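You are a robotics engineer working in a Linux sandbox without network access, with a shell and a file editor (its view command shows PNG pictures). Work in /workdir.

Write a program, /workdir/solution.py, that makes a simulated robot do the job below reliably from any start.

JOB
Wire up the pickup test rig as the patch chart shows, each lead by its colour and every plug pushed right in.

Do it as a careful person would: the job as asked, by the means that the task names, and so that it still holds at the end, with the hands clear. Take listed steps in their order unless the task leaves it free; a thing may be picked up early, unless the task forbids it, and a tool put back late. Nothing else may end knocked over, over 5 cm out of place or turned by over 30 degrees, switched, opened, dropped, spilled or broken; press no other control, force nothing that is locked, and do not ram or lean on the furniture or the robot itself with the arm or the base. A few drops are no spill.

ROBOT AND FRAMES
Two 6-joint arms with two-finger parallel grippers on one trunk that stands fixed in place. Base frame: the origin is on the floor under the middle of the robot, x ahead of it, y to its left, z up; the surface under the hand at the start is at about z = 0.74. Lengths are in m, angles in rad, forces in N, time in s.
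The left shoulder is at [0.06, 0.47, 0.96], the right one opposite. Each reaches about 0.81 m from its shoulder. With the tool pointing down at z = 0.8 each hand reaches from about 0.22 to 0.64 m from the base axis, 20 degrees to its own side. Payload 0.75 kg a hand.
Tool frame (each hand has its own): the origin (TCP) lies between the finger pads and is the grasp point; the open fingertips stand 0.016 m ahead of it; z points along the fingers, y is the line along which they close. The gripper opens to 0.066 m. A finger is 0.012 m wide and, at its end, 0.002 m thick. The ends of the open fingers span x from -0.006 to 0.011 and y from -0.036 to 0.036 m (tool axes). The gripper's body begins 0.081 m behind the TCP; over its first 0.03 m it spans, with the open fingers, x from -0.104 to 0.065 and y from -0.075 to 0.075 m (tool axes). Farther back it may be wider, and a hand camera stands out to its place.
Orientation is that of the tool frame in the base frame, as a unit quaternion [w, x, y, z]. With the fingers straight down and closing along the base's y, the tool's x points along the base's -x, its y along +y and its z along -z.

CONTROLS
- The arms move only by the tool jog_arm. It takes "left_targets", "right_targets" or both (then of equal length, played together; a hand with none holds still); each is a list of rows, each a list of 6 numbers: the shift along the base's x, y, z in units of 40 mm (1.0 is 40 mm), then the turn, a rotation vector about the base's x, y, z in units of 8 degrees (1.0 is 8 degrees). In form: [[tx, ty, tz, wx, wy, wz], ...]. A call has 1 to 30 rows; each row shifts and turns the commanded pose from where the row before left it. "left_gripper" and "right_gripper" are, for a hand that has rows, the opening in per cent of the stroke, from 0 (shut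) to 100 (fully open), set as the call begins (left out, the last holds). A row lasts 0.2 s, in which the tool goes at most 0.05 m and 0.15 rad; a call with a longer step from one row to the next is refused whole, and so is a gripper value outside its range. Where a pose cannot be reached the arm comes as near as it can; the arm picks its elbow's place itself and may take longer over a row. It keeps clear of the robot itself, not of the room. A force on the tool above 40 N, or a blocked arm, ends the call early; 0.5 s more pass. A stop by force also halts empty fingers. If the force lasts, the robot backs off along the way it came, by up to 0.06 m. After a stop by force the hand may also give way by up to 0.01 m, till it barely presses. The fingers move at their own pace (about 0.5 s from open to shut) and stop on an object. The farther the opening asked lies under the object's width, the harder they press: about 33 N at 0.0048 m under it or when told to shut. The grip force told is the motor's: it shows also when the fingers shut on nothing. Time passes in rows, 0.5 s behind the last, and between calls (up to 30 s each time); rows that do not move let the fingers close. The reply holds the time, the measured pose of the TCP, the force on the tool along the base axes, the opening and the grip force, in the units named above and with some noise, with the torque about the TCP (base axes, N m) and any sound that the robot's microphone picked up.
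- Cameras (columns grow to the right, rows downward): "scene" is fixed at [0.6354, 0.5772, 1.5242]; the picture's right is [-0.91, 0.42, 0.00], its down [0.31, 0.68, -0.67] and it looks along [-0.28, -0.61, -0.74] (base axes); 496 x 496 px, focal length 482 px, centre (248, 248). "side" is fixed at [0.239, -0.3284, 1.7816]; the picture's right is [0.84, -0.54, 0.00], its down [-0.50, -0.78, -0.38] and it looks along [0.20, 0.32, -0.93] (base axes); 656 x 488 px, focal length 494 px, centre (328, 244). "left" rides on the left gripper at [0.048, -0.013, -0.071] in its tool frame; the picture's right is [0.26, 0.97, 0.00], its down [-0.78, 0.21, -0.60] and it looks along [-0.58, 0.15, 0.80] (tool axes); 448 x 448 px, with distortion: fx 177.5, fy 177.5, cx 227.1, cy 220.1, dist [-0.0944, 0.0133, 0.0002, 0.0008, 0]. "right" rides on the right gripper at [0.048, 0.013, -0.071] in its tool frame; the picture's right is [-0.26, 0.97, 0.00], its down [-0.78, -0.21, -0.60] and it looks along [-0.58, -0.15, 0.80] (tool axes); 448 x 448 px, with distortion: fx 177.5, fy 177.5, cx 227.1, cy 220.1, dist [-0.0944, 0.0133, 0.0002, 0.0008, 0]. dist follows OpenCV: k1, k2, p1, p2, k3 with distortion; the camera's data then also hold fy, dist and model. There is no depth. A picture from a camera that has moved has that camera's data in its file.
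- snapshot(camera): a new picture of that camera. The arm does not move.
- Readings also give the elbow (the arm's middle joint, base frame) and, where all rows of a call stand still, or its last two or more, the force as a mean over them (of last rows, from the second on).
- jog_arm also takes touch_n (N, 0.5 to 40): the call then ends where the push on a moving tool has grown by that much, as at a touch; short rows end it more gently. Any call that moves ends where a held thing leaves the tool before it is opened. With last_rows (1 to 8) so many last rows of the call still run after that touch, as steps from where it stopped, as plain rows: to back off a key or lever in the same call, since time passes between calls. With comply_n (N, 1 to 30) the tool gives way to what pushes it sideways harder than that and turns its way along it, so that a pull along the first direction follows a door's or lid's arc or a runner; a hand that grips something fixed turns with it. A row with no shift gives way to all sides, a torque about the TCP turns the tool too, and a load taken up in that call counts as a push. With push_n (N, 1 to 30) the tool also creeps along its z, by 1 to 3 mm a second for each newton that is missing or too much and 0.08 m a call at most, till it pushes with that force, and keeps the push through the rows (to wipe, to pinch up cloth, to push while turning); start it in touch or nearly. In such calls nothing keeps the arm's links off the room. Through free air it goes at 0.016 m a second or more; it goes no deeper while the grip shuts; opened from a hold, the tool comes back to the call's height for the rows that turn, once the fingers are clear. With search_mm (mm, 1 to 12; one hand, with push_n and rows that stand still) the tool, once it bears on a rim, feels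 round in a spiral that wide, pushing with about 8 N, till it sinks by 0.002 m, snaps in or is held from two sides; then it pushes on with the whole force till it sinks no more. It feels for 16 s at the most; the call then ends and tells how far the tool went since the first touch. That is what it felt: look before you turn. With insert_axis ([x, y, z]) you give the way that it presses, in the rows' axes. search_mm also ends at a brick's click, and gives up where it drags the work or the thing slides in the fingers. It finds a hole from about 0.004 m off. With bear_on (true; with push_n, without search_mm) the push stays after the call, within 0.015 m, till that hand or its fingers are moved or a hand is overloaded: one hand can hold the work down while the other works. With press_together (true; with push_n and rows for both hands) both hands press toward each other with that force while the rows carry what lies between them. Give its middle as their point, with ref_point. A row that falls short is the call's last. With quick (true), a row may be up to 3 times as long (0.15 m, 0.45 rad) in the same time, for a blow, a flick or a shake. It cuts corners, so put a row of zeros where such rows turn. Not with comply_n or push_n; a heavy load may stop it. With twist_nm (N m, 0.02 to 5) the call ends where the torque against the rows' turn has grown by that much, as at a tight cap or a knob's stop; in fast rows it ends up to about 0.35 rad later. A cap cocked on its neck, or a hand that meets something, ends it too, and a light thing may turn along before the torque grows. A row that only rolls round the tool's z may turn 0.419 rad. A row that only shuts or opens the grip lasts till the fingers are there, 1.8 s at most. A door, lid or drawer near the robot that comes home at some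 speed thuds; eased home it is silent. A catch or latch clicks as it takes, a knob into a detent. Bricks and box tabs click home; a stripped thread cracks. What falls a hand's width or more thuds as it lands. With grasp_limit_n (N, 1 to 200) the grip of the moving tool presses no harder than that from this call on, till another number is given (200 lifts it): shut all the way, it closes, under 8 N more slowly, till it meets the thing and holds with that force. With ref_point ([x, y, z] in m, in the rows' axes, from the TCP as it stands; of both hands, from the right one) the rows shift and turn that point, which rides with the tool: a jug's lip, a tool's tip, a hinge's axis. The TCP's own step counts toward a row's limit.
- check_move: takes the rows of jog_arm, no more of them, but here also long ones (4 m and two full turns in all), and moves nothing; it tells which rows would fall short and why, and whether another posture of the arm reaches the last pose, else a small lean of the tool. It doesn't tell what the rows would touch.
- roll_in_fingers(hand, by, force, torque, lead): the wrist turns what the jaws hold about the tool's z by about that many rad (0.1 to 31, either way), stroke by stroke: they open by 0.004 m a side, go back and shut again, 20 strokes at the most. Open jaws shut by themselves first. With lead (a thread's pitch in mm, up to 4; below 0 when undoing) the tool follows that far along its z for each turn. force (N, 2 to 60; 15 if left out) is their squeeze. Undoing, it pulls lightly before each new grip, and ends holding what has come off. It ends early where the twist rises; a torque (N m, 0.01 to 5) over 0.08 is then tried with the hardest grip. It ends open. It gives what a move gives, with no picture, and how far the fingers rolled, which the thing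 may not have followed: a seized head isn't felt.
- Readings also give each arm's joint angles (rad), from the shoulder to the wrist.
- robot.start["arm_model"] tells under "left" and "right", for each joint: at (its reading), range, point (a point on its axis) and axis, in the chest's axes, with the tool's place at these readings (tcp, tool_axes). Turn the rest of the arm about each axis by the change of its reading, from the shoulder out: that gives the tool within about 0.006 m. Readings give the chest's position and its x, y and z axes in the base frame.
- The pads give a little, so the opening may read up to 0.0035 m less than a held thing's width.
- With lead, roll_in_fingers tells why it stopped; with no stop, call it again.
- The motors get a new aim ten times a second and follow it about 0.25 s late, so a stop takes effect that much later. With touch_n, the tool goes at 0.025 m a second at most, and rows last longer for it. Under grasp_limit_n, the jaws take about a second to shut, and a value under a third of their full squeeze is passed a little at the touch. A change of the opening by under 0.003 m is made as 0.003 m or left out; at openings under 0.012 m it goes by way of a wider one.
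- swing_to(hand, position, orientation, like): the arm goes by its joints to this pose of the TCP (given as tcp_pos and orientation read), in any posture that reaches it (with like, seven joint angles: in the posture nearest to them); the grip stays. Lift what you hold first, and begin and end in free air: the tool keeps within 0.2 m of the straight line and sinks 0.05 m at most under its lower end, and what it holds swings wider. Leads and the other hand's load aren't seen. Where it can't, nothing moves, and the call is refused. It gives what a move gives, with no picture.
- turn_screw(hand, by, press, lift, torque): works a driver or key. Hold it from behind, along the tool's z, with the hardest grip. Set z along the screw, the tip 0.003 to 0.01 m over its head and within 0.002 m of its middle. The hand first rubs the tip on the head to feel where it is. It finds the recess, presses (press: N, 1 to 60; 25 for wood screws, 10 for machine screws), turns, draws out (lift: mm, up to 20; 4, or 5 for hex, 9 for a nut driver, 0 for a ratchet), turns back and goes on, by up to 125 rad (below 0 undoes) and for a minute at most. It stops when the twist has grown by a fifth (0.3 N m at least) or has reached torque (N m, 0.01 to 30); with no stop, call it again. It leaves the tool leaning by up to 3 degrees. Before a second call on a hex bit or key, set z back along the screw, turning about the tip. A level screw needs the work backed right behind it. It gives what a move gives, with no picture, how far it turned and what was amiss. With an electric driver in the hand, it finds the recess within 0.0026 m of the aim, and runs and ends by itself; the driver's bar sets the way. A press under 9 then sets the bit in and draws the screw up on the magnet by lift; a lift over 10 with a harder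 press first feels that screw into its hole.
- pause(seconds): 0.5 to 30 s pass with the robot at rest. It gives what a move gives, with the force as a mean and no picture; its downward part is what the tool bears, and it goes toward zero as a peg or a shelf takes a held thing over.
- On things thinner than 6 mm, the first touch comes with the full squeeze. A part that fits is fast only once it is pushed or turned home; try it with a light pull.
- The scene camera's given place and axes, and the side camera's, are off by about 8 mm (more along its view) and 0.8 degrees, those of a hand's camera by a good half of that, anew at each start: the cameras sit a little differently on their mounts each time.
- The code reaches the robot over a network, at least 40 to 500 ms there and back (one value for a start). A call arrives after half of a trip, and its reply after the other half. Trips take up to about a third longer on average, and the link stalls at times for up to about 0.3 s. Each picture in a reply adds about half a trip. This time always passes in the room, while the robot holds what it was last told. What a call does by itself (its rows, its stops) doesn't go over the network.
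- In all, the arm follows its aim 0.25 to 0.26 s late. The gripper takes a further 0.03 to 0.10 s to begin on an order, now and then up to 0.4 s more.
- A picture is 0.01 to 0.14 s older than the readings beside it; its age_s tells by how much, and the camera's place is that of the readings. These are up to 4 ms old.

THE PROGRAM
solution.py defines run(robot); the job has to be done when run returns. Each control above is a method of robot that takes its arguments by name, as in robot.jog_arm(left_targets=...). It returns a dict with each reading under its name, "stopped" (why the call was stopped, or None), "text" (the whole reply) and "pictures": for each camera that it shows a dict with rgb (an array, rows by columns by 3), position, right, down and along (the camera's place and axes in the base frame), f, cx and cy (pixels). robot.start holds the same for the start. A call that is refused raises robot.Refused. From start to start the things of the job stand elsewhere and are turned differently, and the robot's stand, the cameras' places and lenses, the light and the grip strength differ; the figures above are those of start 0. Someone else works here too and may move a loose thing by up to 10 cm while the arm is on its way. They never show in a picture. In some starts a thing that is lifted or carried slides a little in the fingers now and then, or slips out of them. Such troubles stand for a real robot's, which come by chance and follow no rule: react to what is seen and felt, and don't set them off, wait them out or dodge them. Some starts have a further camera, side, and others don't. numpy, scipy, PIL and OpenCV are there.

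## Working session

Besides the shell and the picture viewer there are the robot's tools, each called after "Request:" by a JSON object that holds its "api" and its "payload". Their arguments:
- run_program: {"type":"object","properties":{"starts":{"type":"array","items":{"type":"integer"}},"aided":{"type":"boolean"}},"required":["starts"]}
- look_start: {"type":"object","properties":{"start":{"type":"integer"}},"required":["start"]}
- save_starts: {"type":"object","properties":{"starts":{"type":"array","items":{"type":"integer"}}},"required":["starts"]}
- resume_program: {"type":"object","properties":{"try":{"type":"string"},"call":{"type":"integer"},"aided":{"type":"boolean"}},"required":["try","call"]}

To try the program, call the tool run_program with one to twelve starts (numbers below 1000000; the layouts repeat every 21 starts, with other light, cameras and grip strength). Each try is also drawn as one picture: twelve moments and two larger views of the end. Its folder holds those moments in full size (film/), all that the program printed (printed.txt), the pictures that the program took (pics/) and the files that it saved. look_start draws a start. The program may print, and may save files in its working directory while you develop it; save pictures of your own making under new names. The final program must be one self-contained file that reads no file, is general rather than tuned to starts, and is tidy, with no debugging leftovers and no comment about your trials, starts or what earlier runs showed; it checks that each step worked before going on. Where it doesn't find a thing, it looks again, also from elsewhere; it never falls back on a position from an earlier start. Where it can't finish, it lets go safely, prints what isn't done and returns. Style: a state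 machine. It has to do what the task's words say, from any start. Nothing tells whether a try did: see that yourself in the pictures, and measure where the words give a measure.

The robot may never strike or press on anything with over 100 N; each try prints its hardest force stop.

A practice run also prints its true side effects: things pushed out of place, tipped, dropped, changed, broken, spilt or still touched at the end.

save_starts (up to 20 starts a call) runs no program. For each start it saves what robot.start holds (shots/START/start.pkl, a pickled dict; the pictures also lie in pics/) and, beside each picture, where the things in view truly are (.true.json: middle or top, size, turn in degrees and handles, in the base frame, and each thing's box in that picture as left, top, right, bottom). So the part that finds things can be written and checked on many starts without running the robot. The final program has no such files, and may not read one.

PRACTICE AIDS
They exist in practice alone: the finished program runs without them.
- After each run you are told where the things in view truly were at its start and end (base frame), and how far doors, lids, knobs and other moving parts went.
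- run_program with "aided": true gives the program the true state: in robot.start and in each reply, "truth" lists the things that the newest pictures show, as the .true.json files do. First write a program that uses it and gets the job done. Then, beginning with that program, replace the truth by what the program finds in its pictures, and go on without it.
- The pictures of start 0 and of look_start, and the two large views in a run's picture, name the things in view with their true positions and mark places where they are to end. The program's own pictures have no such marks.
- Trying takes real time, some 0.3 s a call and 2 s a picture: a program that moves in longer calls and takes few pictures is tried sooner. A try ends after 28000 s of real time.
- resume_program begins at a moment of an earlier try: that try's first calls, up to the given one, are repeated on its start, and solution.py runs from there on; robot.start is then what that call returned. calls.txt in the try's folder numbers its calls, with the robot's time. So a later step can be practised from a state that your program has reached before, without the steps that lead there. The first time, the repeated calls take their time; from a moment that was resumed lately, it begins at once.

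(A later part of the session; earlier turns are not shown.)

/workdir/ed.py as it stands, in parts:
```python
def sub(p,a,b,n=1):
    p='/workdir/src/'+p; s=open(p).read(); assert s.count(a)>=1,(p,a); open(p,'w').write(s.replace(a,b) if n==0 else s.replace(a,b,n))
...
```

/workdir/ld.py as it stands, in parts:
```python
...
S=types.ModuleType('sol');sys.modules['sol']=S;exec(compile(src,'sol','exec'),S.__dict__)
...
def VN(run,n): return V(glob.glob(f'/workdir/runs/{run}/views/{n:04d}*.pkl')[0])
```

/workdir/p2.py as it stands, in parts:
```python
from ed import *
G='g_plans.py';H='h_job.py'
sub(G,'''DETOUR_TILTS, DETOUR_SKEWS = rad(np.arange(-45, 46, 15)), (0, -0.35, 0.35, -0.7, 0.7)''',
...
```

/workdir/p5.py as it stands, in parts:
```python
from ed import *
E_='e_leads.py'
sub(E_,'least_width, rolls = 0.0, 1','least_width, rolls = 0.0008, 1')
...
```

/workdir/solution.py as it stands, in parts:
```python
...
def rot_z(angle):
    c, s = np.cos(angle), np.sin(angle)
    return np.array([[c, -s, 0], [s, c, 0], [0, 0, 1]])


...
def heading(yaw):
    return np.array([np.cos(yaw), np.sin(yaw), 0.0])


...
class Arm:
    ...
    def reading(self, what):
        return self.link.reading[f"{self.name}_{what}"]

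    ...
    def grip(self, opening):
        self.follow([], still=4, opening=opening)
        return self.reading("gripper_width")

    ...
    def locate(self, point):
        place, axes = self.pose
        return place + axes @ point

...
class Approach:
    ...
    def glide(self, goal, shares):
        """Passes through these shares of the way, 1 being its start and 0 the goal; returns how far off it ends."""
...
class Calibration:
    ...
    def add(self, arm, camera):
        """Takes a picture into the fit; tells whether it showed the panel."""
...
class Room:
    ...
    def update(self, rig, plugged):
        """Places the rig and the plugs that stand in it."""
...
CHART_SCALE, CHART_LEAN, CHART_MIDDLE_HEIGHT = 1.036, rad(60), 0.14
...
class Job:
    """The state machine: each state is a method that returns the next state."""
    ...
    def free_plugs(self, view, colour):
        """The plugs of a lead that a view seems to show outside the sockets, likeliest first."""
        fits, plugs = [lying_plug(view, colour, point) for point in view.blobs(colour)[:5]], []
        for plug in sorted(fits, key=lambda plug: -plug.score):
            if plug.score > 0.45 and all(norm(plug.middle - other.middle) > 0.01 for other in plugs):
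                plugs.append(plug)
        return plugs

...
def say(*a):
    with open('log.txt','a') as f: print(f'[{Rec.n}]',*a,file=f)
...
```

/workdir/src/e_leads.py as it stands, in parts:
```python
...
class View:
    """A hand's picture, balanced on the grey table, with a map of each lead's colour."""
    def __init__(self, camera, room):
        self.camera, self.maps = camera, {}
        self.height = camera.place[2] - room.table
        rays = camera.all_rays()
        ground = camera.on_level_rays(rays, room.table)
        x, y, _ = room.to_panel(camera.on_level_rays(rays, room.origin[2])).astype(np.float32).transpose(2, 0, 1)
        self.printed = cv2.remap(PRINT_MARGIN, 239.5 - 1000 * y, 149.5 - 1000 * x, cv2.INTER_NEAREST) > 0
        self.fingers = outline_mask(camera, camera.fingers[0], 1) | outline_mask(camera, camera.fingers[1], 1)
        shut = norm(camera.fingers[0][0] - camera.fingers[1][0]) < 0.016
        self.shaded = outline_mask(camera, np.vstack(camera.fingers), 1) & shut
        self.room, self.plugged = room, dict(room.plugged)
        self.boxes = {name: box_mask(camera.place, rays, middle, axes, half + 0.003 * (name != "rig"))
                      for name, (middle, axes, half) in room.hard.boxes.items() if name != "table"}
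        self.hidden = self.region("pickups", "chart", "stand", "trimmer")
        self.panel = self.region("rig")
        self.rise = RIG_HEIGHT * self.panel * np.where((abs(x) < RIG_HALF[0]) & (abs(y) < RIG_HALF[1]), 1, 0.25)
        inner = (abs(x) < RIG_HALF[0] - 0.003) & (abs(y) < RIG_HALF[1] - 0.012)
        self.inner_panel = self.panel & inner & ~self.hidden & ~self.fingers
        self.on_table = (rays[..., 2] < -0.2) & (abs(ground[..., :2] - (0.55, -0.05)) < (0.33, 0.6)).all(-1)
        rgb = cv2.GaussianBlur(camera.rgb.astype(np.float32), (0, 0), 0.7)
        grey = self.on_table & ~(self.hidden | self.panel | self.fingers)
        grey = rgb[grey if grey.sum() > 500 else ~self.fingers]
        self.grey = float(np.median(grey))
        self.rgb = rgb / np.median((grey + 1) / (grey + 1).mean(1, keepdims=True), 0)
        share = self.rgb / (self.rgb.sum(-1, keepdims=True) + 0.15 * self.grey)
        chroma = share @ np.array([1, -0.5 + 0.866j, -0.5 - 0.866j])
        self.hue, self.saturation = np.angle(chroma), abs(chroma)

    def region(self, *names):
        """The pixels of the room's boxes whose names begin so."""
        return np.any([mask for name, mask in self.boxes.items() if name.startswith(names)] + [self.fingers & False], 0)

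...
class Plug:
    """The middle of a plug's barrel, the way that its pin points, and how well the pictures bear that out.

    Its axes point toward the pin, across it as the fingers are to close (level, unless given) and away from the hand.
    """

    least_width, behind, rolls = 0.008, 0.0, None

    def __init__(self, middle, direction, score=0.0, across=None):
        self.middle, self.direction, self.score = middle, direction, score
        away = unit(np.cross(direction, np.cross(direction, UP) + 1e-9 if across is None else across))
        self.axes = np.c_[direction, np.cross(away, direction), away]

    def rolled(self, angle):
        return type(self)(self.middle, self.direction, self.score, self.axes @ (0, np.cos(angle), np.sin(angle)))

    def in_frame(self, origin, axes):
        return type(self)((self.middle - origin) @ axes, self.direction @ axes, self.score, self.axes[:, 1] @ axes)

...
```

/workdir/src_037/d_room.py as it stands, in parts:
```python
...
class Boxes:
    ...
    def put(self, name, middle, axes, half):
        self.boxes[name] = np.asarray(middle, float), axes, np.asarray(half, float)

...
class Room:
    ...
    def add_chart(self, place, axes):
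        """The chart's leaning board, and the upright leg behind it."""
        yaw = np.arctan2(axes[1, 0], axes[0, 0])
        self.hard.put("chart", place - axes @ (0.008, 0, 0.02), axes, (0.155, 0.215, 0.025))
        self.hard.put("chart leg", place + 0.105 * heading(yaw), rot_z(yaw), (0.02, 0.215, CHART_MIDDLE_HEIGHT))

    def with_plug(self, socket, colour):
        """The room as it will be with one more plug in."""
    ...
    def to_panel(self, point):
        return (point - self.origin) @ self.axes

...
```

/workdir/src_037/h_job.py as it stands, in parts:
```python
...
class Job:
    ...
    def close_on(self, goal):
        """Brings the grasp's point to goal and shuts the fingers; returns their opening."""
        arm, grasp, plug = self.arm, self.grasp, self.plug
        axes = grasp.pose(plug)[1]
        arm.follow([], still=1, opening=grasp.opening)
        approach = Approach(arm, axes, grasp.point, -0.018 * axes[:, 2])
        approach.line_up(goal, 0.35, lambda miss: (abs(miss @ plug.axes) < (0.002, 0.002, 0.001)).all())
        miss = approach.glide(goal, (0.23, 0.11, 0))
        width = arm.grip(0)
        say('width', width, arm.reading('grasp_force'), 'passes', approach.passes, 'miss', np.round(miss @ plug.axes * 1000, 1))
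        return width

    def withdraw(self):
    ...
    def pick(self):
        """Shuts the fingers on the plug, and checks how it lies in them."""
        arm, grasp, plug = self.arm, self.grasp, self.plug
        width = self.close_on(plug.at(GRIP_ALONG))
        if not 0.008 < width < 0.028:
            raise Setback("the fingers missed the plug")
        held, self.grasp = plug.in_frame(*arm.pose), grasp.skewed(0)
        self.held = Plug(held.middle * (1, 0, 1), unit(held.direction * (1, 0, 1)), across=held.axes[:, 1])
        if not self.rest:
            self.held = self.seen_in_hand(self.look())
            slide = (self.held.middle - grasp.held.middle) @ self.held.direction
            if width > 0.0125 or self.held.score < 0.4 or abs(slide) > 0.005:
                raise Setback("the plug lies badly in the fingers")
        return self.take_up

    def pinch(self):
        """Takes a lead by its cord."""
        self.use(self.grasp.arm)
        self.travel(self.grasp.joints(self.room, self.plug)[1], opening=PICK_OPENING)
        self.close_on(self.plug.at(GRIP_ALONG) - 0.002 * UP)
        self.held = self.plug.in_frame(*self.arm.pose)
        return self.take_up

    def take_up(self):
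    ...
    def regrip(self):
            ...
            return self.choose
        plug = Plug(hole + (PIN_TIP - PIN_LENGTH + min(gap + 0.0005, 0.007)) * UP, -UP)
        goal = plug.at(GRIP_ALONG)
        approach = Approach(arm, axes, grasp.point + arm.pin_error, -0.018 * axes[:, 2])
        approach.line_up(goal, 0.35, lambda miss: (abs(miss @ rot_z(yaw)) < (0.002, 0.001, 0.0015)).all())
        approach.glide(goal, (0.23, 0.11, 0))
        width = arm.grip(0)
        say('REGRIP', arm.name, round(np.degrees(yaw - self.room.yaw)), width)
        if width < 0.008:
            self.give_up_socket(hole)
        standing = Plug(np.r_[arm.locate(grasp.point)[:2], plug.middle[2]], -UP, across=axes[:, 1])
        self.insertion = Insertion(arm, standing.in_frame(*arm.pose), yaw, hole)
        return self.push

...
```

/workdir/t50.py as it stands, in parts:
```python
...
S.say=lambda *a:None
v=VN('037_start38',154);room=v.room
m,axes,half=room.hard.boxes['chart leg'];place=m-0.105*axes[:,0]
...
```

View /tmp/m.png

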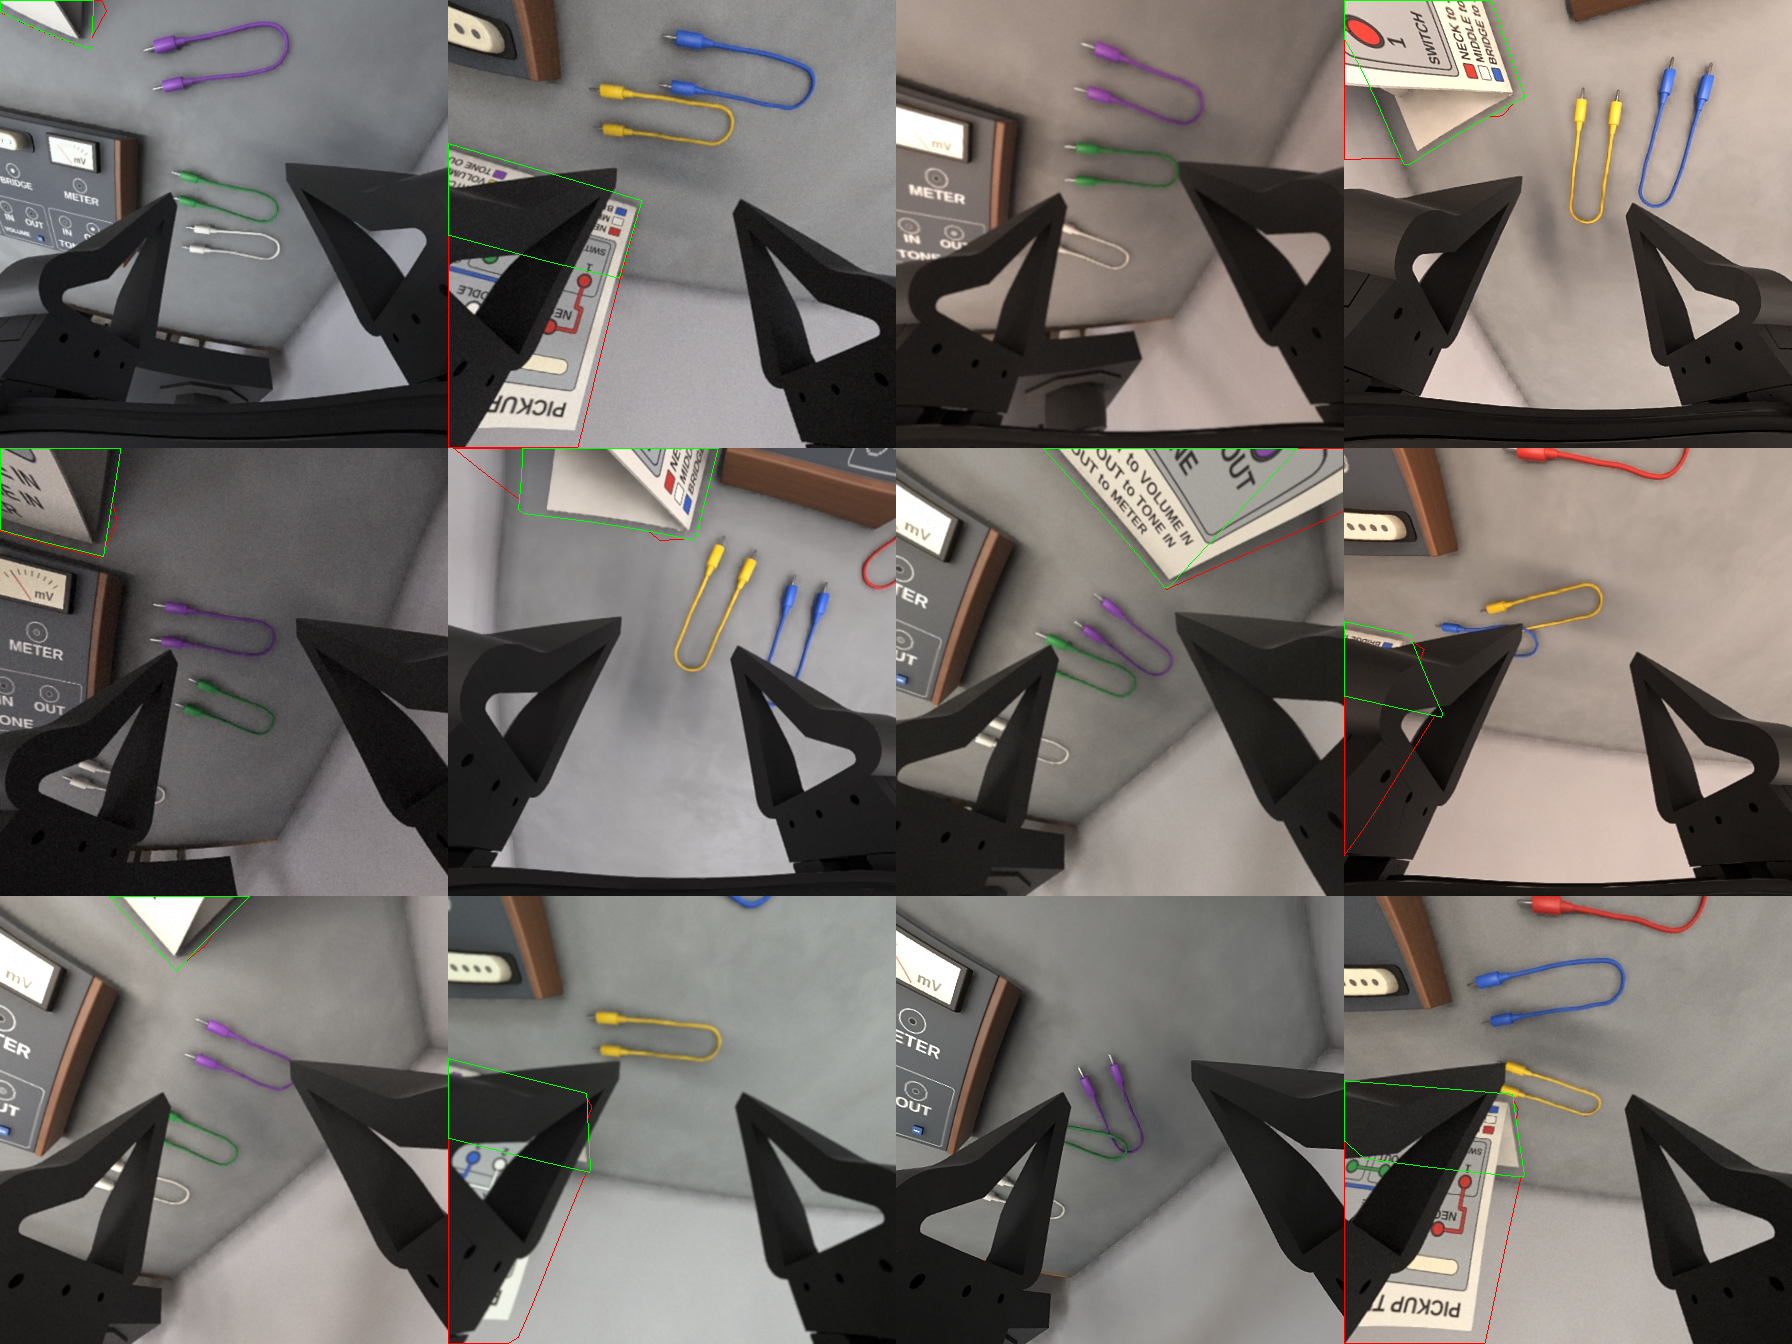

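```bash
cd /workdir && cat > p6.py <<'E'
from ed import *
sub('d_room.py','''        """The chart's leaning board, and the upright leg behind it."""
''','''        """The chart's leaning board, the upright leg behind it, and the flat foot under both."""
''')
sub('d_room.py','''(0.02, 0.215, CHART_MIDDLE_HEIGHT))
''','''(0.02, 0.215, CHART_MIDDLE_HEIGHT))
        self.hard.put("foot", np.r_[place[:2], self.table] + 0.02 * heading(yaw), rot_z(yaw), (0.1, 0.213, 0.001))
''')
sub('e_leads.py','self.region("pickups", "chart", "stand", "trimmer")','self.region("pickups", "chart", "foot", "stand", "trimmer")')
E
python3 p6.py; cat > t51.py <<'E'
from ld import *
S.say=lambda *a:None
for n in (154,160,191):
    v=VN('037_start38',n);room=v.room
    m,axes,half=room.hard.boxes['chart leg'];place=m-0.105*axes[:,0]
    room.hard.put("foot", np.r_[place[:2], room.table] + 0.02 * axes[:,0], axes, (0.1, 0.213, 0.001))
    v=View(v.camera,room)
    print(n,[(np.round(room.to_panel(p.middle)*1000),round(p.score,2)) for p in Job.free_plugs(None,v,'white')])
E
python3 t51.py; cat final.py; python3 final.py; python3 undef.py solution.py; wc solution.py; awk 'length>120' solution.py | wc -l; grep -n -E 'say|keep\(|shot\(|trace\(|open\(|pickle|print' solution.py; tail -8 solution.py; cat src/b_panel.py | cut -c1-150 | head -75
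```

```text
154 []
160 []
191 [(array([-164., -178.,  -36.]), np.float64(0.94)), (array([-202., -165.,  -36.]), np.float64(0.92))]
"""Builds the final solution.py: the sources without the development lines."""
import glob,re,ast
out=[]
for f in sorted(glob.glob('/workdir/src/[a-z]_*.py')):
    text=''.join(l for l in open(f) if not re.match(r'\s+(say|keep|shot|trace)\(',l))
    out.append(text.strip('\n'))
text='\n\n\n'.join(out)+'\n\n\ndef run(robot):\n    job = Job(robot)\n    job.run(job.start)\n'
ast.parse(text)
open('/workdir/solution.py','w').write(text)
print(len(text.splitlines()),'lines; longest',max(map(len,text.splitlines())))
2201 lines; longest 120
undefined set()
self attrs set()
unused [] set() set()
  2201  13488 112042 solution.py
0
158:def draw_print(step):
159:    """The panel's white print, as plane_grid lays out 0.3 by 0.48 m about its middle."""
183:def print_lines():
184:    """Points on the printed rings and frames, and the direction across the line at each."""
194:PRINT_FINE, PRINT_COARSE = draw_print(0.001), draw_print(0.002)
196:LINE_POINTS, LINE_NORMALS = print_lines()
227:    """Finds patches of the print within reach millimetres; returns panel points and their pixels."""
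247:    """Finds the printed lines within reach millimetres; returns panel points, pixels and normals."""
487:    def retrace(self):
879:        self.printed = cv2.remap(PRINT_MARGIN, 239.5 - 1000 * y, 149.5 - 1000 * x, cv2.INTER_NEAREST) > 0
909:            return plugged | self.hidden | self.printed | self.shaded
925:        return np.where(self.inner_panel, above(self.inner_panel & ~self.printed, 2), above(table, 1))
1593:            print("Not done: no plug is seated in " + ", ".join(missing) + ".")
2177:            arm.retrace()
        """Takes the hands clear of the rig."""
        self.park()
        return None


def run(robot):
    job = Job(robot)
    job.run(job.start)
# ---------------------------------------------------------------- the rig
# Panel frame: origin in the middle of the rig's top, x to its back, y to its left.

SOCKETS = {
    "SWITCH 1": (-0.034, 0.164), "SWITCH 2": (-0.034, 0.126), "SWITCH 3": (-0.034, 0.088),
    "SWITCH OUT": (-0.034, 0.044), "VOLUME IN": (-0.034, -0.008), "VOLUME OUT": (-0.034, -0.052),
    "TONE IN": (-0.034, -0.108), "TONE OUT": (-0.034, -0.152),
    "NECK": (0.028, 0.140), "MIDDLE": (0.028, 0.050), "BRIDGE": (0.028, -0.040), "METER": (0.028, -0.140),
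}
RING_RADIUS = 0.0091
FRAME_X = (-0.08985, -0.0163)
FRAME_Y = ((0.0221, 0.1838), (-0.0759, 0.0138), (-0.1838, -0.08415))
LABEL_WIDTHS = {"1": 0.007, "2": 0.007, "3": 0.007, "OUT": 0.030, "IN": 0.014,
                "NECK": 0.041, "MIDDLE": 0.049, "BRIDGE": 0.049, "METER": 0.049}
TITLES = (("SWITCH", 0.156, 0.046, 0.008), ("VOLUME", -0.014, 0.045, 0.008), ("TONE", -0.112, 0.044, 0.011))
TRIMMERS = ((-0.076, -0.058), (-0.076, -0.159))
RIG_HALF = np.array([0.095, 0.198])
RIG_HEIGHT = 0.042


def draw_print(step):
    """The panel's white print, as plane_grid lays out 0.3 by 0.48 m about its middle."""
    fine = 0.0002
    image = np.zeros((1500, 2400), np.uint8)

    def pixel(x, y):
        return int(round((0.24 - y) / fine)), int(round((0.15 - x) / fine))

    labels = [(text, -0.0762, y, width, height) for text, y, width, height in TITLES]
    for name, (x, y) in SOCKETS.items():
        cv2.circle(image, pixel(x, y), int(RING_RADIUS / fine), 255, 5)
        text = name.split()[-1]
        labels.append((text, x - 0.0178, y, LABEL_WIDTHS[text], 0.0105))
    for y0, y1 in FRAME_Y:
        cv2.rectangle(image, pixel(FRAME_X[0], y0), pixel(FRAME_X[1], y1), 255, 4)
    for text, x, y, width, height in labels:
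        glyphs = cv2.putText(np.zeros((60, 400), np.uint8), text, (5, 50), 0, 1.6, 255, 6)
        left, top, w, h = cv2.boundingRect(glyphs)
        glyphs = cv2.resize(glyphs[top:top + h, left:left + w], (int(width / fine), int(height / fine)))
        left, top = pixel(x + height / 2, y + width / 2)
        image[top:top + glyphs.shape[0], left:left + glyphs.shape[1]] |= glyphs
    image = cv2.resize(image, None, fx=fine / step, fy=fine / step, interpolation=cv2.INTER_AREA)
    return cv2.GaussianBlur(image.astype(np.float32) / 255, (0, 0), 1.2)


def print_lines():
    """Points on the printed rings and frames, and the direction across the line at each."""
    angles = np.arange(-10, 11) * np.pi / 12
    spokes = np.c_[np.cos(angles), np.sin(angles), 0 * angles]
    lines = [(np.r_[centre, 0] + RING_RADIUS * spoke, spoke) for centre in SOCKETS.values() for spoke in spokes]
    for y0, y1 in FRAME_Y:
        lines += [((x, y, 0), (1, 0, 0)) for x in FRAME_X for y in np.arange(y0 + 0.006, y1 - 0.005, 0.005)]
        lines += [((x, y, 0), (0, 1, 0)) for y in (y0, y1) for x in np.linspace(-0.084, -0.022, 13)]
    return np.array(lines).transpose(1, 0, 2)


PRINT_FINE, PRINT_COARSE = draw_print(0.001), draw_print(0.002)
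PRINT_MARGIN = cv2.dilate((PRINT_FINE > 0.1).astype(np.uint8), np.ones((4, 4), np.uint8))
LINE_POINTS, LINE_NORMALS = print_lines()


def whiteness(rgb):
    return np.log(rgb.astype(np.float32).min(-1) + 20)


def thin_white(rgb, width):
    image = cv2.morphologyEx(whiteness(rgb), cv2.MORPH_TOPHAT, np.ones((width, width), np.uint8))
    return cv2.GaussianBlur(np.minimum(image, 0.7), (0, 0), 1.0)


def search_panel(camera, z):
    """The likeliest places and turns of the rig in a picture, best first."""
    grid = plane_grid(0.2, 0.85, -0.55, 0.4, z, 0.002)
    image = thin_white(camera.sample(grid), 7)
    rows, columns = PRINT_COARSE.shape
```

```bash
cd /workdir && cat > unused.py <<'E'
import ast,collections
t=ast.parse(open('solution.py').read())
for f in ast.walk(t):
    if isinstance(f,ast.FunctionDef):
        st=collections.Counter();ld=set()
        for n in ast.walk(f):
            if isinstance(n,ast.Name): (st.update([n.id]) if isinstance(n.ctx,ast.Store) else ld.add(n.id))
            if isinstance(n,ast.AugAssign) and isinstance(n.target,ast.Name): ld.add(n.target.id)
        args=[a.arg for a in f.args.args]
        u=[k for k in list(st)+args if k not in ld and k not in('_','self')]
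        if u: print(f.lineno,f.name,u)
        b=f.body
        if len(b)>1 and isinstance(b[-1],ast.Return) and isinstance(b[-1].value,ast.Name) and isinstance(b[-2],ast.Assign) and getattr(b[-2].targets[0],'id',0)==b[-1].value.id: print('assign+return',f.lineno,f.name)
st=set();ld=set()
for n in ast.walk(t):
    if isinstance(n,ast.Attribute): (st if isinstance(n.ctx,ast.Store) else ld).add(n.attr)
print('attrs never read',st-ld)
E
python3 unused.py; grep -n '#' solution.py | grep -v -- '-----' | cut -c1-150
```

```text
assign+return 1783 close_on
attrs never read set()
139:# Panel frame: origin in the middle of the rig's top, x to its back, y to its left.
842:# Along a plug, from the middle of its barrel toward the pin.
1190:# It shows the panel a little enlarged on a leaning board, with a dot of the lead's colour on each socket.
1552:# Poses of a hand, from the middle of the rig's top: x, y, z, and its yaw and tilt in degrees.
1595:    # ---- helpers
1839:    # ---- states
```

```bash
cd /workdir && cat > p7.py <<'E'
from ed import *
H='h_job.py'
sub(H,'''        miss = approach.glide(goal, (0.23, 0.11, 0))
        width = arm.grip(0)
        say('width', width, arm.reading('grasp_force'), 'passes', approach.passes, 'miss', np.round(miss @ plug.axes * 1000, 1))
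        return width
''','''        approach.glide(goal, (0.23, 0.11, 0))
        say('close', 'passes', approach.passes, 'miss', np.round((goal - arm.locate(grasp.point)) @ plug.axes * 1000, 1))
        return arm.grip(0)
''')
sub(H,'''        if not 0.008 < width < 0.028:
''','''        say('width', width, arm.reading('grasp_force'))
        if not Plug.least_width < width < 0.028:
''')
sub(H,'''        self.held = self.plug.in_frame(*self.arm.pose)
        return self.take_up
''','''        say('width', self.arm.reading('gripper_width'))
        self.held = self.plug.in_frame(*self.arm.pose)
        return self.take_up
''')
sub(H,"        if width < 0.008:\n","        if width < Plug.least_width:\n")
sub('e_leads.py','''    Its axes point toward the pin, across it as the fingers are to close (level, unless given) and away from the hand.
    """
''','''    Its axes point toward the pin, across it as the fingers are to close (level, unless given) and away from the hand.
    least_width is the fingers' opening on it, behind how far it is behind its lead's plug, and rolls from how many
    sides it may be taken (None for all).
    """
''')
E
python3 p7.py; python3 final.py; python3 undef.py solution.py; python3 unused.py; python3 -c "
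import time;t=time.time();import solution;print(time.time()-t)"; rm -rf src_038 __pycache__; cp -r src src_038; cp solution.py final_038.py
```

```text
2202 lines; longest 120
undefined set()
self attrs set()
unused [] set() set()
attrs never read set()
0.3452908992767334
```

Request:
{"api": "run_program", "payload": {"starts": [45,46,47,48,49,50,51,52,53,54,55,56]}}

```text
start 45: the program ran to its end; ended at 1421 s after 692 calls; force stops 0; side effects: none; picture: runs/038_start45/film.png
truly, at the start (base frame, m): red patch lead middle [0.448, 0.299, 0.743]; red plug middle [0.389, 0.233, 0.746], turned 157.0 degrees; red plug middle [0.43, 0.218, 0.746], turned 123.0 degrees; white patch lead middle [0.306, -0.363, 0.743]; white plug middle [0.329, -0.28, 0.746], turned 61.0 degrees; white plug middle [0.364, -0.299, 0.746], turned 62.0 degrees; blue patch lead middle [0.538, 0.267, 0.747]; blue plug middle [0.487, 0.204, 0.746], turned -141.0 degrees; blue plug middle [0.513, 0.191, 0.747], turned 81.0 degrees; green patch lead middle [0.501, -0.413, 0.743]; green plug middle [0.508, -0.328, 0.746], turned 72.0 degrees; green plug middle [0.546, -0.34, 0.746], turned 72.0 degrees; yellow patch lead middle [0.551, 0.32, 0.743]; yellow plug middle [0.56, 0.234, 0.746], turned 19.0 degrees; yellow plug middle [0.597, 0.247, 0.746], turned 109.0 degrees; purple patch lead middle [0.71, -0.406, 0.743]
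truly, at the end (base frame, m): red patch lead middle [0.519, 0.123, 0.825]; red plug middle [0.469, 0.099, 0.792], turned 3.0 degrees; red plug middle [0.531, 0.075, 0.792], turned 40.0 degrees; white patch lead middle [0.52, 0.027, 0.814]; white plug middle [0.469, 0.061, 0.792], turned -107.0 degrees; white plug middle [0.53, -0.015, 0.792], turned 12.0 degrees; blue patch lead middle [0.519, -0.023, 0.837]; blue plug middle [0.53, -0.105, 0.792], turned 97.0 degrees; blue plug middle [0.468, 0.023, 0.792], turned 167.0 degrees; green patch lead middle [0.488, -0.054, 0.867]; green plug middle [0.468, -0.021, 0.792], turned -168.0 degrees; green plug middle [0.468, -0.073, 0.792], turned 52.0 degrees; yellow patch lead middle [0.488, -0.154, 0.864]; yellow plug middle [0.468, -0.173, 0.792], turned -37.0 degrees; yellow plug middle [0.468, -0.117, 0.792], turned 52.0 degrees; purple patch lead middle [0.508, -0.205, 0.815]

start 46: the program ran to its end; ended at 1586 s after 646 calls; force stops 0; side effects: none; picture: runs/038_start46/film.png
truly, at the start (base frame, m): red patch lead middle [0.3, 0.239, 0.743]; red plug middle [0.3, 0.153, 0.746], turned 104.0 degrees; red plug middle [0.339, 0.163, 0.746], turned 104.0 degrees; white patch lead middle [0.367, -0.306, 0.743]; white plug middle [0.299, -0.254, 0.746], turned 129.0 degrees; white plug middle [0.33, -0.229, 0.746], turned 129.0 degrees; blue patch lead middle [0.505, 0.274, 0.743]; blue plug middle [0.508, 0.188, 0.746], turned 105.0 degrees; blue plug middle [0.546, 0.198, 0.746], turned 105.0 degrees; green patch lead middle [0.519, -0.419, 0.743]; green plug middle [0.506, -0.335, 0.746], turned 85.0 degrees; green plug middle [0.546, -0.338, 0.746], turned 86.0 degrees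; yellow patch lead middle [0.701, 0.265, 0.743]; yellow plug middle [0.665, 0.186, 0.746], turned 79.0 degrees; yellow plug middle [0.705, 0.178, 0.746], turned 79.0 degrees; purple patch lead middle [0.603, -0.403, 0.743]
truly, at the end (base frame, m): red patch lead middle [0.538, 0.117, 0.837]; red plug middle [0.483, 0.099, 0.792], turned 6.0 degrees; red plug middle [0.542, 0.068, 0.792], turned -6.0 degrees; white patch lead middle [0.498, 0.039, 0.816]; white plug middle [0.479, 0.061, 0.793], turned -144.0 degrees; white plug middle [0.533, -0.021, 0.792], turned 64.0 degrees; blue patch lead middle [0.499, -0.027, 0.819]; blue plug middle [0.523, -0.111, 0.792], turned -87.0 degrees; blue plug middle [0.475, 0.023, 0.792], turned 15.0 degrees; green patch lead middle [0.441, -0.034, 0.817]; green plug middle [0.47, -0.021, 0.793], turned -167.0 degrees; green plug middle [0.465, -0.073, 0.792], turned -179.0 degrees; yellow patch lead middle [0.47, -0.152, 0.867]; yellow plug middle [0.454, -0.172, 0.792], turned -18.0 degrees; yellow plug middle [0.46, -0.117, 0.792], turned -132.0 degrees; purple patch lead middle [0.499, -0.196, 0.813]

start 47: the program ran to its end; ended at 1372 s after 648 calls; force stops 0; side effects: none; picture: runs/038_start47/film.png
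truly, at the start (base frame, m): red patch lead middle [0.32, 0.239, 0.743]; red plug middle [0.34, 0.156, 0.746], turned 118.0 degrees; red plug middle [0.375, 0.174, 0.746], turned 117.0 degrees; white patch lead middle [0.335, -0.333, 0.743]; white plug middle [0.309, -0.252, 0.746], turned 94.0 degrees; white plug middle [0.349, -0.249, 0.746], turned 95.0 degrees; blue patch lead middle [0.509, 0.272, 0.743]; blue plug middle [0.491, 0.188, 0.746], turned 92.0 degrees; blue plug middle [0.531, 0.189, 0.746], turned 92.0 degrees; green patch lead middle [0.493, -0.447, 0.743]; green plug middle [0.508, -0.363, 0.746], turned 66.0 degrees; green plug middle [0.545, -0.379, 0.746], turned 67.0 degrees; yellow patch lead middle [0.622, 0.244, 0.743]; yellow plug middle [0.589, 0.165, 0.746], turned 80.0 degrees; yellow plug middle [0.628, 0.158, 0.746], turned 80.0 degrees; purple patch lead middle [0.584, -0.432, 0.743]
truly, at the end (base frame, m): red patch lead middle [0.524, 0.082, 0.839]; red plug middle [0.469, 0.062, 0.792], turned -1.0 degrees; red plug middle [0.529, 0.034, 0.793], turned -1.0 degrees; white patch lead middle [0.509, 0.008, 0.839]; white plug middle [0.466, 0.024, 0.793], turned -105.0 degrees; white plug middle [0.524, -0.055, 0.792], turned 139.0 degrees; blue patch lead middle [0.487, -0.063, 0.819]; blue plug middle [0.519, -0.145, 0.792], turned -71.0 degrees; blue plug middle [0.464, -0.014, 0.792], turned -4.0 degrees; green patch lead middle [0.485, -0.092, 0.864]; green plug middle [0.462, -0.058, 0.792], turned -168.0 degrees; green plug middle [0.459, -0.11, 0.792], turned 51.0 degrees; yellow patch lead middle [0.486, -0.18, 0.828]; yellow plug middle [0.456, -0.154, 0.793], turned -177.0 degrees; yellow plug middle [0.453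, -0.21, 0.792], turned -18.0 degrees; purple patch lead middle [0.501, -0.28, 0.817]

start 48: the program ran to its end; ended at 1270 s after 616 calls; force stops 0; side effects: none; picture: runs/038_start48/film.png
truly, at the start (base frame, m): red patch lead middle [0.399, 0.291, 0.746]; red plug middle [0.414, 0.209, 0.746], turned 44.0 degrees; red plug middle [0.373, 0.208, 0.746], turned 149.0 degrees; white patch lead middle [0.367, -0.406, 0.743]; white plug middle [0.345, -0.323, 0.746], turned 92.0 degrees; white plug middle [0.385, -0.322, 0.746], turned 92.0 degrees; blue patch lead middle [0.517, 0.264, 0.743]; blue plug middle [0.518, 0.179, 0.746], turned 174.0 degrees; blue plug middle [0.543, 0.183, 0.746], turned 146.0 degrees; green patch lead middle [0.544, -0.414, 0.743]; green plug middle [0.512, -0.335, 0.746], turned 98.0 degrees; green plug middle [0.552, -0.329, 0.746], turned 99.0 degrees; yellow patch lead middle [0.673, 0.304, 0.743]; yellow plug middle [0.62, 0.236, 0.746], turned 66.0 degrees; yellow plug middle [0.656, 0.219, 0.746], turned 65.0 degrees; purple patch lead middle [0.711, -0.382, 0.743]
truly, at the end (base frame, m): red patch lead middle [0.492, 0.119, 0.842]; red plug middle [0.501, 0.073, 0.792], turned -179.0 degrees; red plug middle [0.441, 0.099, 0.792], turned -180.0 degrees; white patch lead middle [0.479, 0.043, 0.845]; white plug middle [0.439, 0.061, 0.793], turned -112.0 degrees; white plug middle [0.498, -0.017, 0.792], turned -165.0 degrees; blue patch lead middle [0.468, -0.041, 0.852]; blue plug middle [0.494, -0.107, 0.792], turned -155.0 degrees; blue plug middle [0.438, 0.023, 0.792], turned 6.0 degrees; green patch lead middle [0.472, -0.046, 0.822]; green plug middle [0.436, -0.021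, 0.792], turned -163.0 degrees; green plug middle [0.434, -0.073, 0.792], turned 12.0 degrees; yellow patch lead middle [0.416, -0.136, 0.872]; yellow plug middle [0.43, -0.173, 0.792], turned 112.0 degrees; yellow plug middle [0.432, -0.117, 0.792], turned 176.0 degrees; purple patch lead middle [0.469, -0.21, 0.814]

start 49: the program ran to its end; ended at 1664 s after 647 calls; force stops 0; side effects: none; picture: runs/038_start49/film.png
truly, at the start (base frame, m): red patch lead middle [0.452, 0.247, 0.743]; red plug middle [0.393, 0.185, 0.746], turned 109.0 degrees; red plug middle [0.427, 0.165, 0.746], turned 110.0 degrees; white patch lead middle [0.37, -0.451, 0.743]; white plug middle [0.36, -0.366, 0.746], turned 83.0 degrees; white plug middle [0.4, -0.371, 0.746], turned 84.0 degrees; blue patch lead middle [0.469, 0.264, 0.747]; blue plug middle [0.491, 0.182, 0.747], turned 95.0 degrees; blue plug middle [0.515, 0.203, 0.746], turned -41.0 degrees; green patch lead middle [0.553, -0.438, 0.743]; green plug middle [0.496, -0.374, 0.746], turned 119.0 degrees; green plug middle [0.531, -0.355, 0.746], turned 119.0 degrees; yellow patch lead middle [0.591, 0.238, 0.743]; yellow plug middle [0.583, 0.157, 0.746], turned 38.0 degrees; yellow plug middle [0.615, 0.153, 0.746], turned -22.0 degrees; purple patch lead middle [0.644, -0.437, 0.743]
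truly, at the end (base frame, m): red patch lead middle [0.494, 0.029, 0.825]; red plug middle [0.445, 0.053, 0.792], turned -131.0 degrees; red plug middle [0.509, 0.034, 0.792], turned 9.0 degrees; white patch lead middle [0.472, -0.003, 0.837]; white plug middle [0.448, 0.016, 0.792], turned -95.0 degrees; white plug middle [0.515, -0.055, 0.792], turned 149.0 degrees; blue patch lead middle [0.506, -0.073, 0.829]; blue plug middle [0.522, -0.145, 0.792], turned -175.0 degrees; blue plug middle [0.451, -0.022, 0.792], turned -1.0 degrees; green patch lead middle [0.461, -0.064, 0.818]; green plug middle [0.454, -0.066, 0.792], turned -166.0 degrees; green plug middle [0.458, -0.118, 0.792], turned 100.0 degrees; yellow patch lead middle [0.499, -0.193, 0.845]; yellow plug middle [0.465, -0.218, 0.792], turned -15.0 degrees; yellow plug middle [0.461, -0.162, 0.792], turned 2.0 degrees; purple patch lead middle [0.515, -0.277, 0.812]

start 50: the program ran to its end; ended at 1203 s after 519 calls; force stops 0; side effects: none; picture: runs/038_start50/film.png
truly, at the start (base frame, m): red patch lead middle [0.423, 0.331, 0.743]; red plug middle [0.405, 0.247, 0.746], turned 92.0 degrees; red plug middle [0.445, 0.248, 0.746], turned 92.0 degrees; white patch lead middle [0.348, -0.408, 0.743]; white plug middle [0.353, -0.323, 0.746], turned 74.0 degrees; white plug middle [0.391, -0.334, 0.746], turned 74.0 degrees; blue patch lead middle [0.534, 0.315, 0.743]; blue plug middle [0.49, 0.241, 0.746], turned 73.0 degrees; blue plug middle [0.528, 0.229, 0.746], turned 72.0 degrees; green patch lead middle [0.51, -0.434, 0.743]; green plug middle [0.494, -0.35, 0.746], turned 87.0 degrees; green plug middle [0.534, -0.352, 0.746], turned 87.0 degrees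; yellow patch lead middle [0.634, 0.303, 0.743]; yellow plug middle [0.589, 0.23, 0.746], turned 71.0 degrees; yellow plug middle [0.627, 0.217, 0.746], turned 71.0 degrees; purple patch lead middle [0.642, -0.38, 0.743]
truly, at the end (base frame, m): red patch lead middle [0.541, 0.116, 0.816]; red plug middle [0.483, 0.114, 0.792], turned -49.0 degrees; red plug middle [0.539, 0.078, 0.792], turned -12.0 degrees; white patch lead middle [0.518, 0.051, 0.835]; white plug middle [0.475, 0.077, 0.792], turned -156.0 degrees; white plug middle [0.52, -0.01, 0.792], turned 129.0 degrees; blue patch lead middle [0.484, -0.015, 0.816]; blue plug middle [0.501, -0.098, 0.792], turned -97.0 degrees; blue plug middle [0.467, 0.04, 0.792], turned 14.0 degrees; green patch lead middle [0.483, -0.01, 0.82]; green plug middle [0.458, -0.003, 0.792], turned -165.0 degrees; green plug middle [0.447, -0.054, 0.792], turned 99.0 degrees; yellow patch lead middle [0.465, -0.137, 0.82]; yellow plug middle [0.425, -0.151, 0.792], turned -50.0 degrees; yellow plug middle [0.437, -0.097, 0.792], turned 157.0 degrees; purple patch lead middle [0.456, -0.212, 0.813]

start 51: the program ran to its end; ended at 1508 s after 617 calls; force stops 1, the hardest at 40 N; side effects: none; picture: runs/038_start51/film.png
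truly, at the start (base frame, m): red patch lead middle [0.408, 0.204, 0.743]; red plug middle [0.352, 0.14, 0.746], turned 63.0 degrees; red plug middle [0.387, 0.121, 0.746], turned 63.0 degrees; white patch lead middle [0.353, -0.371, 0.743]; white plug middle [0.311, -0.296, 0.746], turned 105.0 degrees; white plug middle [0.35, -0.285, 0.746], turned 106.0 degrees; blue patch lead middle [0.489, 0.268, 0.743]; blue plug middle [0.504, 0.183, 0.746], turned 114.0 degrees; blue plug middle [0.541, 0.199, 0.746], turned 114.0 degrees; green patch lead middle [0.542, -0.415, 0.743]; green plug middle [0.492, -0.345, 0.746], turned 112.0 degrees; green plug middle [0.529, -0.33, 0.746], turned 113.0 degrees; yellow patch lead middle [0.587, 0.275, 0.743]; yellow plug middle [0.604, 0.19, 0.746], turned 114.0 degrees; yellow plug middle [0.64, 0.207, 0.746], turned 114.0 degrees; purple patch lead middle [0.611, -0.415, 0.743]
truly, at the end (base frame, m): red patch lead middle [0.554, 0.102, 0.815]; red plug middle [0.496, 0.092, 0.792], turned -39.0 degrees; red plug middle [0.559, 0.071, 0.792], turned -10.0 degrees; white patch lead middle [0.546, 0.04, 0.838]; white plug middle [0.498, 0.054, 0.792], turned -113.0 degrees; white plug middle [0.564, -0.019, 0.792], turned 172.0 degrees; blue patch lead middle [0.526, -0.028, 0.825]; blue plug middle [0.569, -0.109, 0.793], turned -36.0 degrees; blue plug middle [0.5, 0.016, 0.792], turned -10.0 degrees; green patch lead middle [0.535, -0.044, 0.832]; green plug middle [0.502, -0.028, 0.792], turned -163.0 degrees; green plug middle [0.505, -0.08, 0.792], turned 10.0 degrees; yellow patch lead middle [0.549, -0.157, 0.836]; yellow plug middle [0.51, -0.18, 0.792], turned -16.0 degrees; yellow plug middle [0.508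, -0.125, 0.793], turned 137.0 degrees; purple patch lead middle [0.566, -0.247, 0.819]

start 52: the program ran to its end; ended at 1422 s after 585 calls; force stops 1, the hardest at 40 N; side effects: none; picture: runs/038_start52/film.png
truly, at the start (base frame, m): red patch lead middle [0.439, 0.3, 0.743]; red plug middle [0.401, 0.223, 0.746], turned 78.0 degrees; red plug middle [0.44, 0.214, 0.746], turned 77.0 degrees; white patch lead middle [0.362, -0.368, 0.743]; white plug middle [0.331, -0.288, 0.746], turned 98.0 degrees; white plug middle [0.371, -0.283, 0.746], turned 98.0 degrees; blue patch lead middle [0.502, 0.285, 0.743]; blue plug middle [0.487, 0.201, 0.746], turned 94.0 degrees; blue plug middle [0.527, 0.203, 0.746], turned 94.0 degrees; green patch lead middle [0.51, -0.446, 0.743]; green plug middle [0.51, -0.36, 0.746], turned 77.0 degrees; green plug middle [0.549, -0.369, 0.746], turned 77.0 degrees; yellow patch lead middle [0.691, 0.281, 0.743]; yellow plug middle [0.627, 0.223, 0.746], turned 55.0 degrees; yellow plug middle [0.66, 0.2, 0.746], turned 55.0 degrees; purple patch lead middle [0.578, -0.385, 0.743]
truly, at the end (base frame, m): red patch lead middle [0.545, 0.121, 0.813]; red plug middle [0.489, 0.111, 0.792], turned -43.0 degrees; red plug middle [0.55, 0.086, 0.792], turned -6.0 degrees; white patch lead middle [0.53, 0.028, 0.812]; white plug middle [0.488, 0.073, 0.792], turned -14.0 degrees; white plug middle [0.549, -0.004, 0.792], turned -172.0 degrees; blue patch lead middle [0.515, -0.013, 0.819]; blue plug middle [0.548, -0.093, 0.792], turned -42.0 degrees; blue plug middle [0.488, 0.035, 0.792], turned 0.0 degrees; green patch lead middle [0.521, -0.047, 0.82]; green plug middle [0.487, -0.009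, 0.792], turned -167.0 degrees; green plug middle [0.487, -0.061, 0.792], turned 52.0 degrees; yellow patch lead middle [0.51, -0.143, 0.862]; yellow plug middle [0.486, -0.161, 0.792], turned -26.0 degrees; yellow plug middle [0.486, -0.106, 0.792], turned 10.0 degrees; purple patch lead middle [0.538, -0.235, 0.83]

start 53: the program ran to its end; ended at 1393 s after 572 calls; force stops 2, the hardest at 40 N; side effects: none; picture: runs/038_start53/film.png
truly, at the start (base frame, m): red patch lead middle [0.364, 0.297, 0.743]; red plug middle [0.337, 0.215, 0.746], turned 86.0 degrees; red plug middle [0.377, 0.212, 0.746], turned 85.0 degrees; white patch lead middle [0.369, -0.388, 0.743]; white plug middle [0.379, -0.303, 0.746], turned 70.0 degrees; white plug middle [0.416, -0.317, 0.746], turned 71.0 degrees; blue patch lead middle [0.53, 0.321, 0.743]; blue plug middle [0.485, 0.248, 0.746], turned 72.0 degrees; blue plug middle [0.522, 0.235, 0.746], turned 72.0 degrees; green patch lead middle [0.495, -0.45, 0.743]; green plug middle [0.486, -0.365, 0.746], turned 83.0 degrees; green plug middle [0.525, -0.37, 0.746], turned 83.0 degrees; yellow patch lead middle [0.673, 0.256, 0.743]; yellow plug middle [0.685, 0.171, 0.746], turned 111.0 degrees; yellow plug middle [0.722, 0.185, 0.746], turned 111.0 degrees; purple patch lead middle [0.595, -0.418, 0.743]
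truly, at the end (base frame, m): red patch lead middle [0.566, 0.138, 0.828]; red plug middle [0.509, 0.119, 0.792], turned 7.0 degrees; red plug middle [0.569, 0.092, 0.792], turned -3.0 degrees; white patch lead middle [0.54, 0.025, 0.813]; white plug middle [0.507, 0.081, 0.792], turned -118.0 degrees; white plug middle [0.564, 0.002, 0.792], turned -173.0 degrees; blue patch lead middle [0.533, -0.005, 0.822]; blue plug middle [0.559, -0.088, 0.792], turned -80.0 degrees; blue plug middle [0.505, 0.043, 0.792], turned 20.0 degrees; green patch lead middle [0.535, -0.026, 0.819]; green plug middle [0.502, -0.001, 0.792], turned -170.0 degrees; green plug middle [0.499, -0.052, 0.792], turned 131.0 degrees; yellow patch lead middle [0.495, -0.161, 0.822]; yellow plug middle [0.496, -0.097, 0.792], turned -130.0 degrees; yellow plug middle [0.493, -0.152, 0.792], turned -71.0 degrees; purple patch lead middle [0.537, -0.159, 0.815]

start 54: the program ran to its end; ended at 1361 s after 571 calls; force stops 0; side effects: none; picture: runs/038_start54/film.png
truly, at the start (base frame, m): red patch lead middle [0.408, 0.254, 0.743]; red plug middle [0.356, 0.186, 0.746], turned 67.0 degrees; red plug middle [0.392, 0.17, 0.746], turned 66.0 degrees; white patch lead middle [0.458, -0.46, 0.743]; white plug middle [0.43, -0.377, 0.746], turned 25.0 degrees; white plug middle [0.469, -0.377, 0.746], turned 165.0 degrees; blue patch lead middle [0.512, 0.332, 0.743]; blue plug middle [0.503, 0.247, 0.746], turned 98.0 degrees; blue plug middle [0.543, 0.252, 0.746], turned 98.0 degrees; green patch lead middle [0.525, -0.429, 0.743]; green plug middle [0.508, -0.347, 0.746], turned 135.0 degrees; green plug middle [0.544, -0.344, 0.746], turned -180.0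 degrees; yellow patch lead middle [0.574, 0.266, 0.743]; yellow plug middle [0.564, 0.181, 0.746], turned 97.0 degrees; yellow plug middle [0.604, 0.185, 0.746], turned 96.0 degrees; purple patch lead middle [0.697, -0.373, 0.743]
truly, at the end (base frame, m): red patch lead middle [0.493, 0.1, 0.814]; red plug middle [0.436, 0.089, 0.792], turned -39.0 degrees; red plug middle [0.499, 0.066, 0.792], turned -4.0 degrees; white patch lead middle [0.491, 0.038, 0.835]; white plug middle [0.437, 0.051, 0.792], turned -109.0 degrees; white plug middle [0.501, -0.024, 0.792], turned -81.0 degrees; blue patch lead middle [0.468, -0.034, 0.819]; blue plug middle [0.503, -0.114, 0.792], turned -41.0 degrees; blue plug middle [0.438, 0.013, 0.792], turned 20.0 degrees; green patch lead middle [0.475, -0.066, 0.819]; green plug middle [0.439, -0.031, 0.792], turned -172.0 degrees; green plug middle [0.44, -0.083, 0.792], turned 53.0 degrees; yellow patch lead middle [0.469, -0.132, 0.833]; yellow plug middle [0.443, -0.183, 0.792], turned -50.0 degrees; yellow plug middle [0.442, -0.128, 0.792], turned -34.0 degrees; purple patch lead middle [0.49, -0.198, 0.812]

start 55: the program ran to its end; ended at 1403 s after 541 calls; force stops 0; side effects: none; picture: runs/038_start55/film.png
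truly, at the start (base frame, m): red patch lead middle [0.298, 0.243, 0.743]; red plug middle [0.296, 0.158, 0.746], turned 103.0 degrees; red plug middle [0.335, 0.166, 0.746], turned 102.0 degrees; white patch lead middle [0.42, -0.394, 0.743]; white plug middle [0.426, -0.309, 0.746], turned 73.0 degrees; white plug middle [0.464, -0.321, 0.746], turned 73.0 degrees; blue patch lead middle [0.522, 0.296, 0.743]; blue plug middle [0.511, 0.211, 0.746], turned 97.0 degrees; blue plug middle [0.551, 0.215, 0.746], turned 97.0 degrees; green patch lead middle [0.538, -0.431, 0.743]; green plug middle [0.508, -0.351, 0.746], turned 97.0 degrees; green plug middle [0.548, -0.346, 0.746], turned 98.0 degrees; yellow patch lead middle [0.631, 0.298, 0.743]; yellow plug middle [0.603, 0.217, 0.746], turned 84.0 degrees; yellow plug middle [0.642, 0.213, 0.746], turned 84.0 degrees; purple patch lead middle [0.664, -0.407, 0.743]
truly, at the end (base frame, m): red patch lead middle [0.552, 0.127, 0.844]; red plug middle [0.497, 0.108, 0.792], turned 5.0 degrees; red plug middle [0.557, 0.078, 0.792], turned 2.0 degrees; white patch lead middle [0.538, 0.05, 0.839]; white plug middle [0.494, 0.07, 0.793], turned -111.0 degrees; white plug middle [0.547, -0.011, 0.792], turned 148.0 degrees; blue patch lead middle [0.516, -0.019, 0.817]; blue plug middle [0.538, -0.101, 0.792], turned -90.0 degrees; blue plug middle [0.49, 0.033, 0.792], turned 14.0 degrees; green patch lead middle [0.503, -0.041, 0.814]; green plug middle [0.485, -0.011, 0.792], turned -170.0 degrees; green plug middle [0.479, -0.063, 0.792], turned 52.0 degrees; yellow patch lead middle [0.474, -0.108, 0.822]; yellow plug middle [0.469, -0.162, 0.792], turned 172.0 degrees; yellow plug middle [0.475, -0.107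, 0.793], turned 173.0 degrees; purple patch lead middle [0.512, -0.242, 0.838]

start 56: the program ran to its end; ended at 1364 s after 562 calls; force stops 0; side effects: none; picture: runs/038_start56/film.png
truly, at the start (base frame, m): red patch lead middle [0.328, 0.176, 0.743]; red plug middle [0.311, 0.092, 0.746], turned 93.0 degrees; red plug middle [0.351, 0.093, 0.746], turned 92.0 degrees; white patch lead middle [0.392, -0.491, 0.743]; white plug middle [0.406, -0.407, 0.746], turned 67.0 degrees; white plug middle [0.443, -0.422, 0.746], turned 68.0 degrees; blue patch lead middle [0.546, 0.209, 0.743]; blue plug middle [0.494, 0.14, 0.746], turned 67.0 degrees; blue plug middle [0.53, 0.124, 0.746], turned 66.0 degrees; green patch lead middle [0.542, -0.521, 0.743]; green plug middle [0.514, -0.44, 0.746], turned 96.0 degrees; green plug middle [0.553, -0.436, 0.746], turned 96.0 degrees; yellow patch lead middle [0.64, 0.211, 0.743]; yellow plug middle [0.591, 0.14, 0.746], turned 69.0 degrees; yellow plug middle [0.628, 0.126, 0.746], turned 68.0 degrees; purple patch lead middle [0.632, -0.521, 0.743]
truly, at the end (base frame, m): red patch lead middle [0.536, 0.02, 0.816]; red plug middle [0.479, 0.012, 0.792], turned -33.0 degrees; red plug middle [0.538, -0.019, 0.792], turned -18.0 degrees; white patch lead middle [0.53, -0.046, 0.833]; white plug middle [0.475, -0.026, 0.792], turned -104.0 degrees; white plug middle [0.527, -0.108, 0.792], turned -123.0 degrees; blue patch lead middle [0.513, -0.124, 0.841]; blue plug middle [0.517, -0.197, 0.792], turned -44.0 degrees; blue plug middle [0.47, -0.063, 0.793], turned -21.0 degrees; green patch lead middle [0.466, -0.16, 0.817]; green plug middle [0.465, -0.107, 0.792], turned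 -108.0 degrees; green plug middle [0.459, -0.159, 0.792], turned 173.0 degrees; yellow patch lead middle [0.487, -0.244, 0.837]; yellow plug middle [0.448, -0.258, 0.792], turned -23.0 degrees; yellow plug middle [0.454, -0.203, 0.792], turned 46.0 degrees; purple patch lead middle [0.492, -0.276, 0.812]
```

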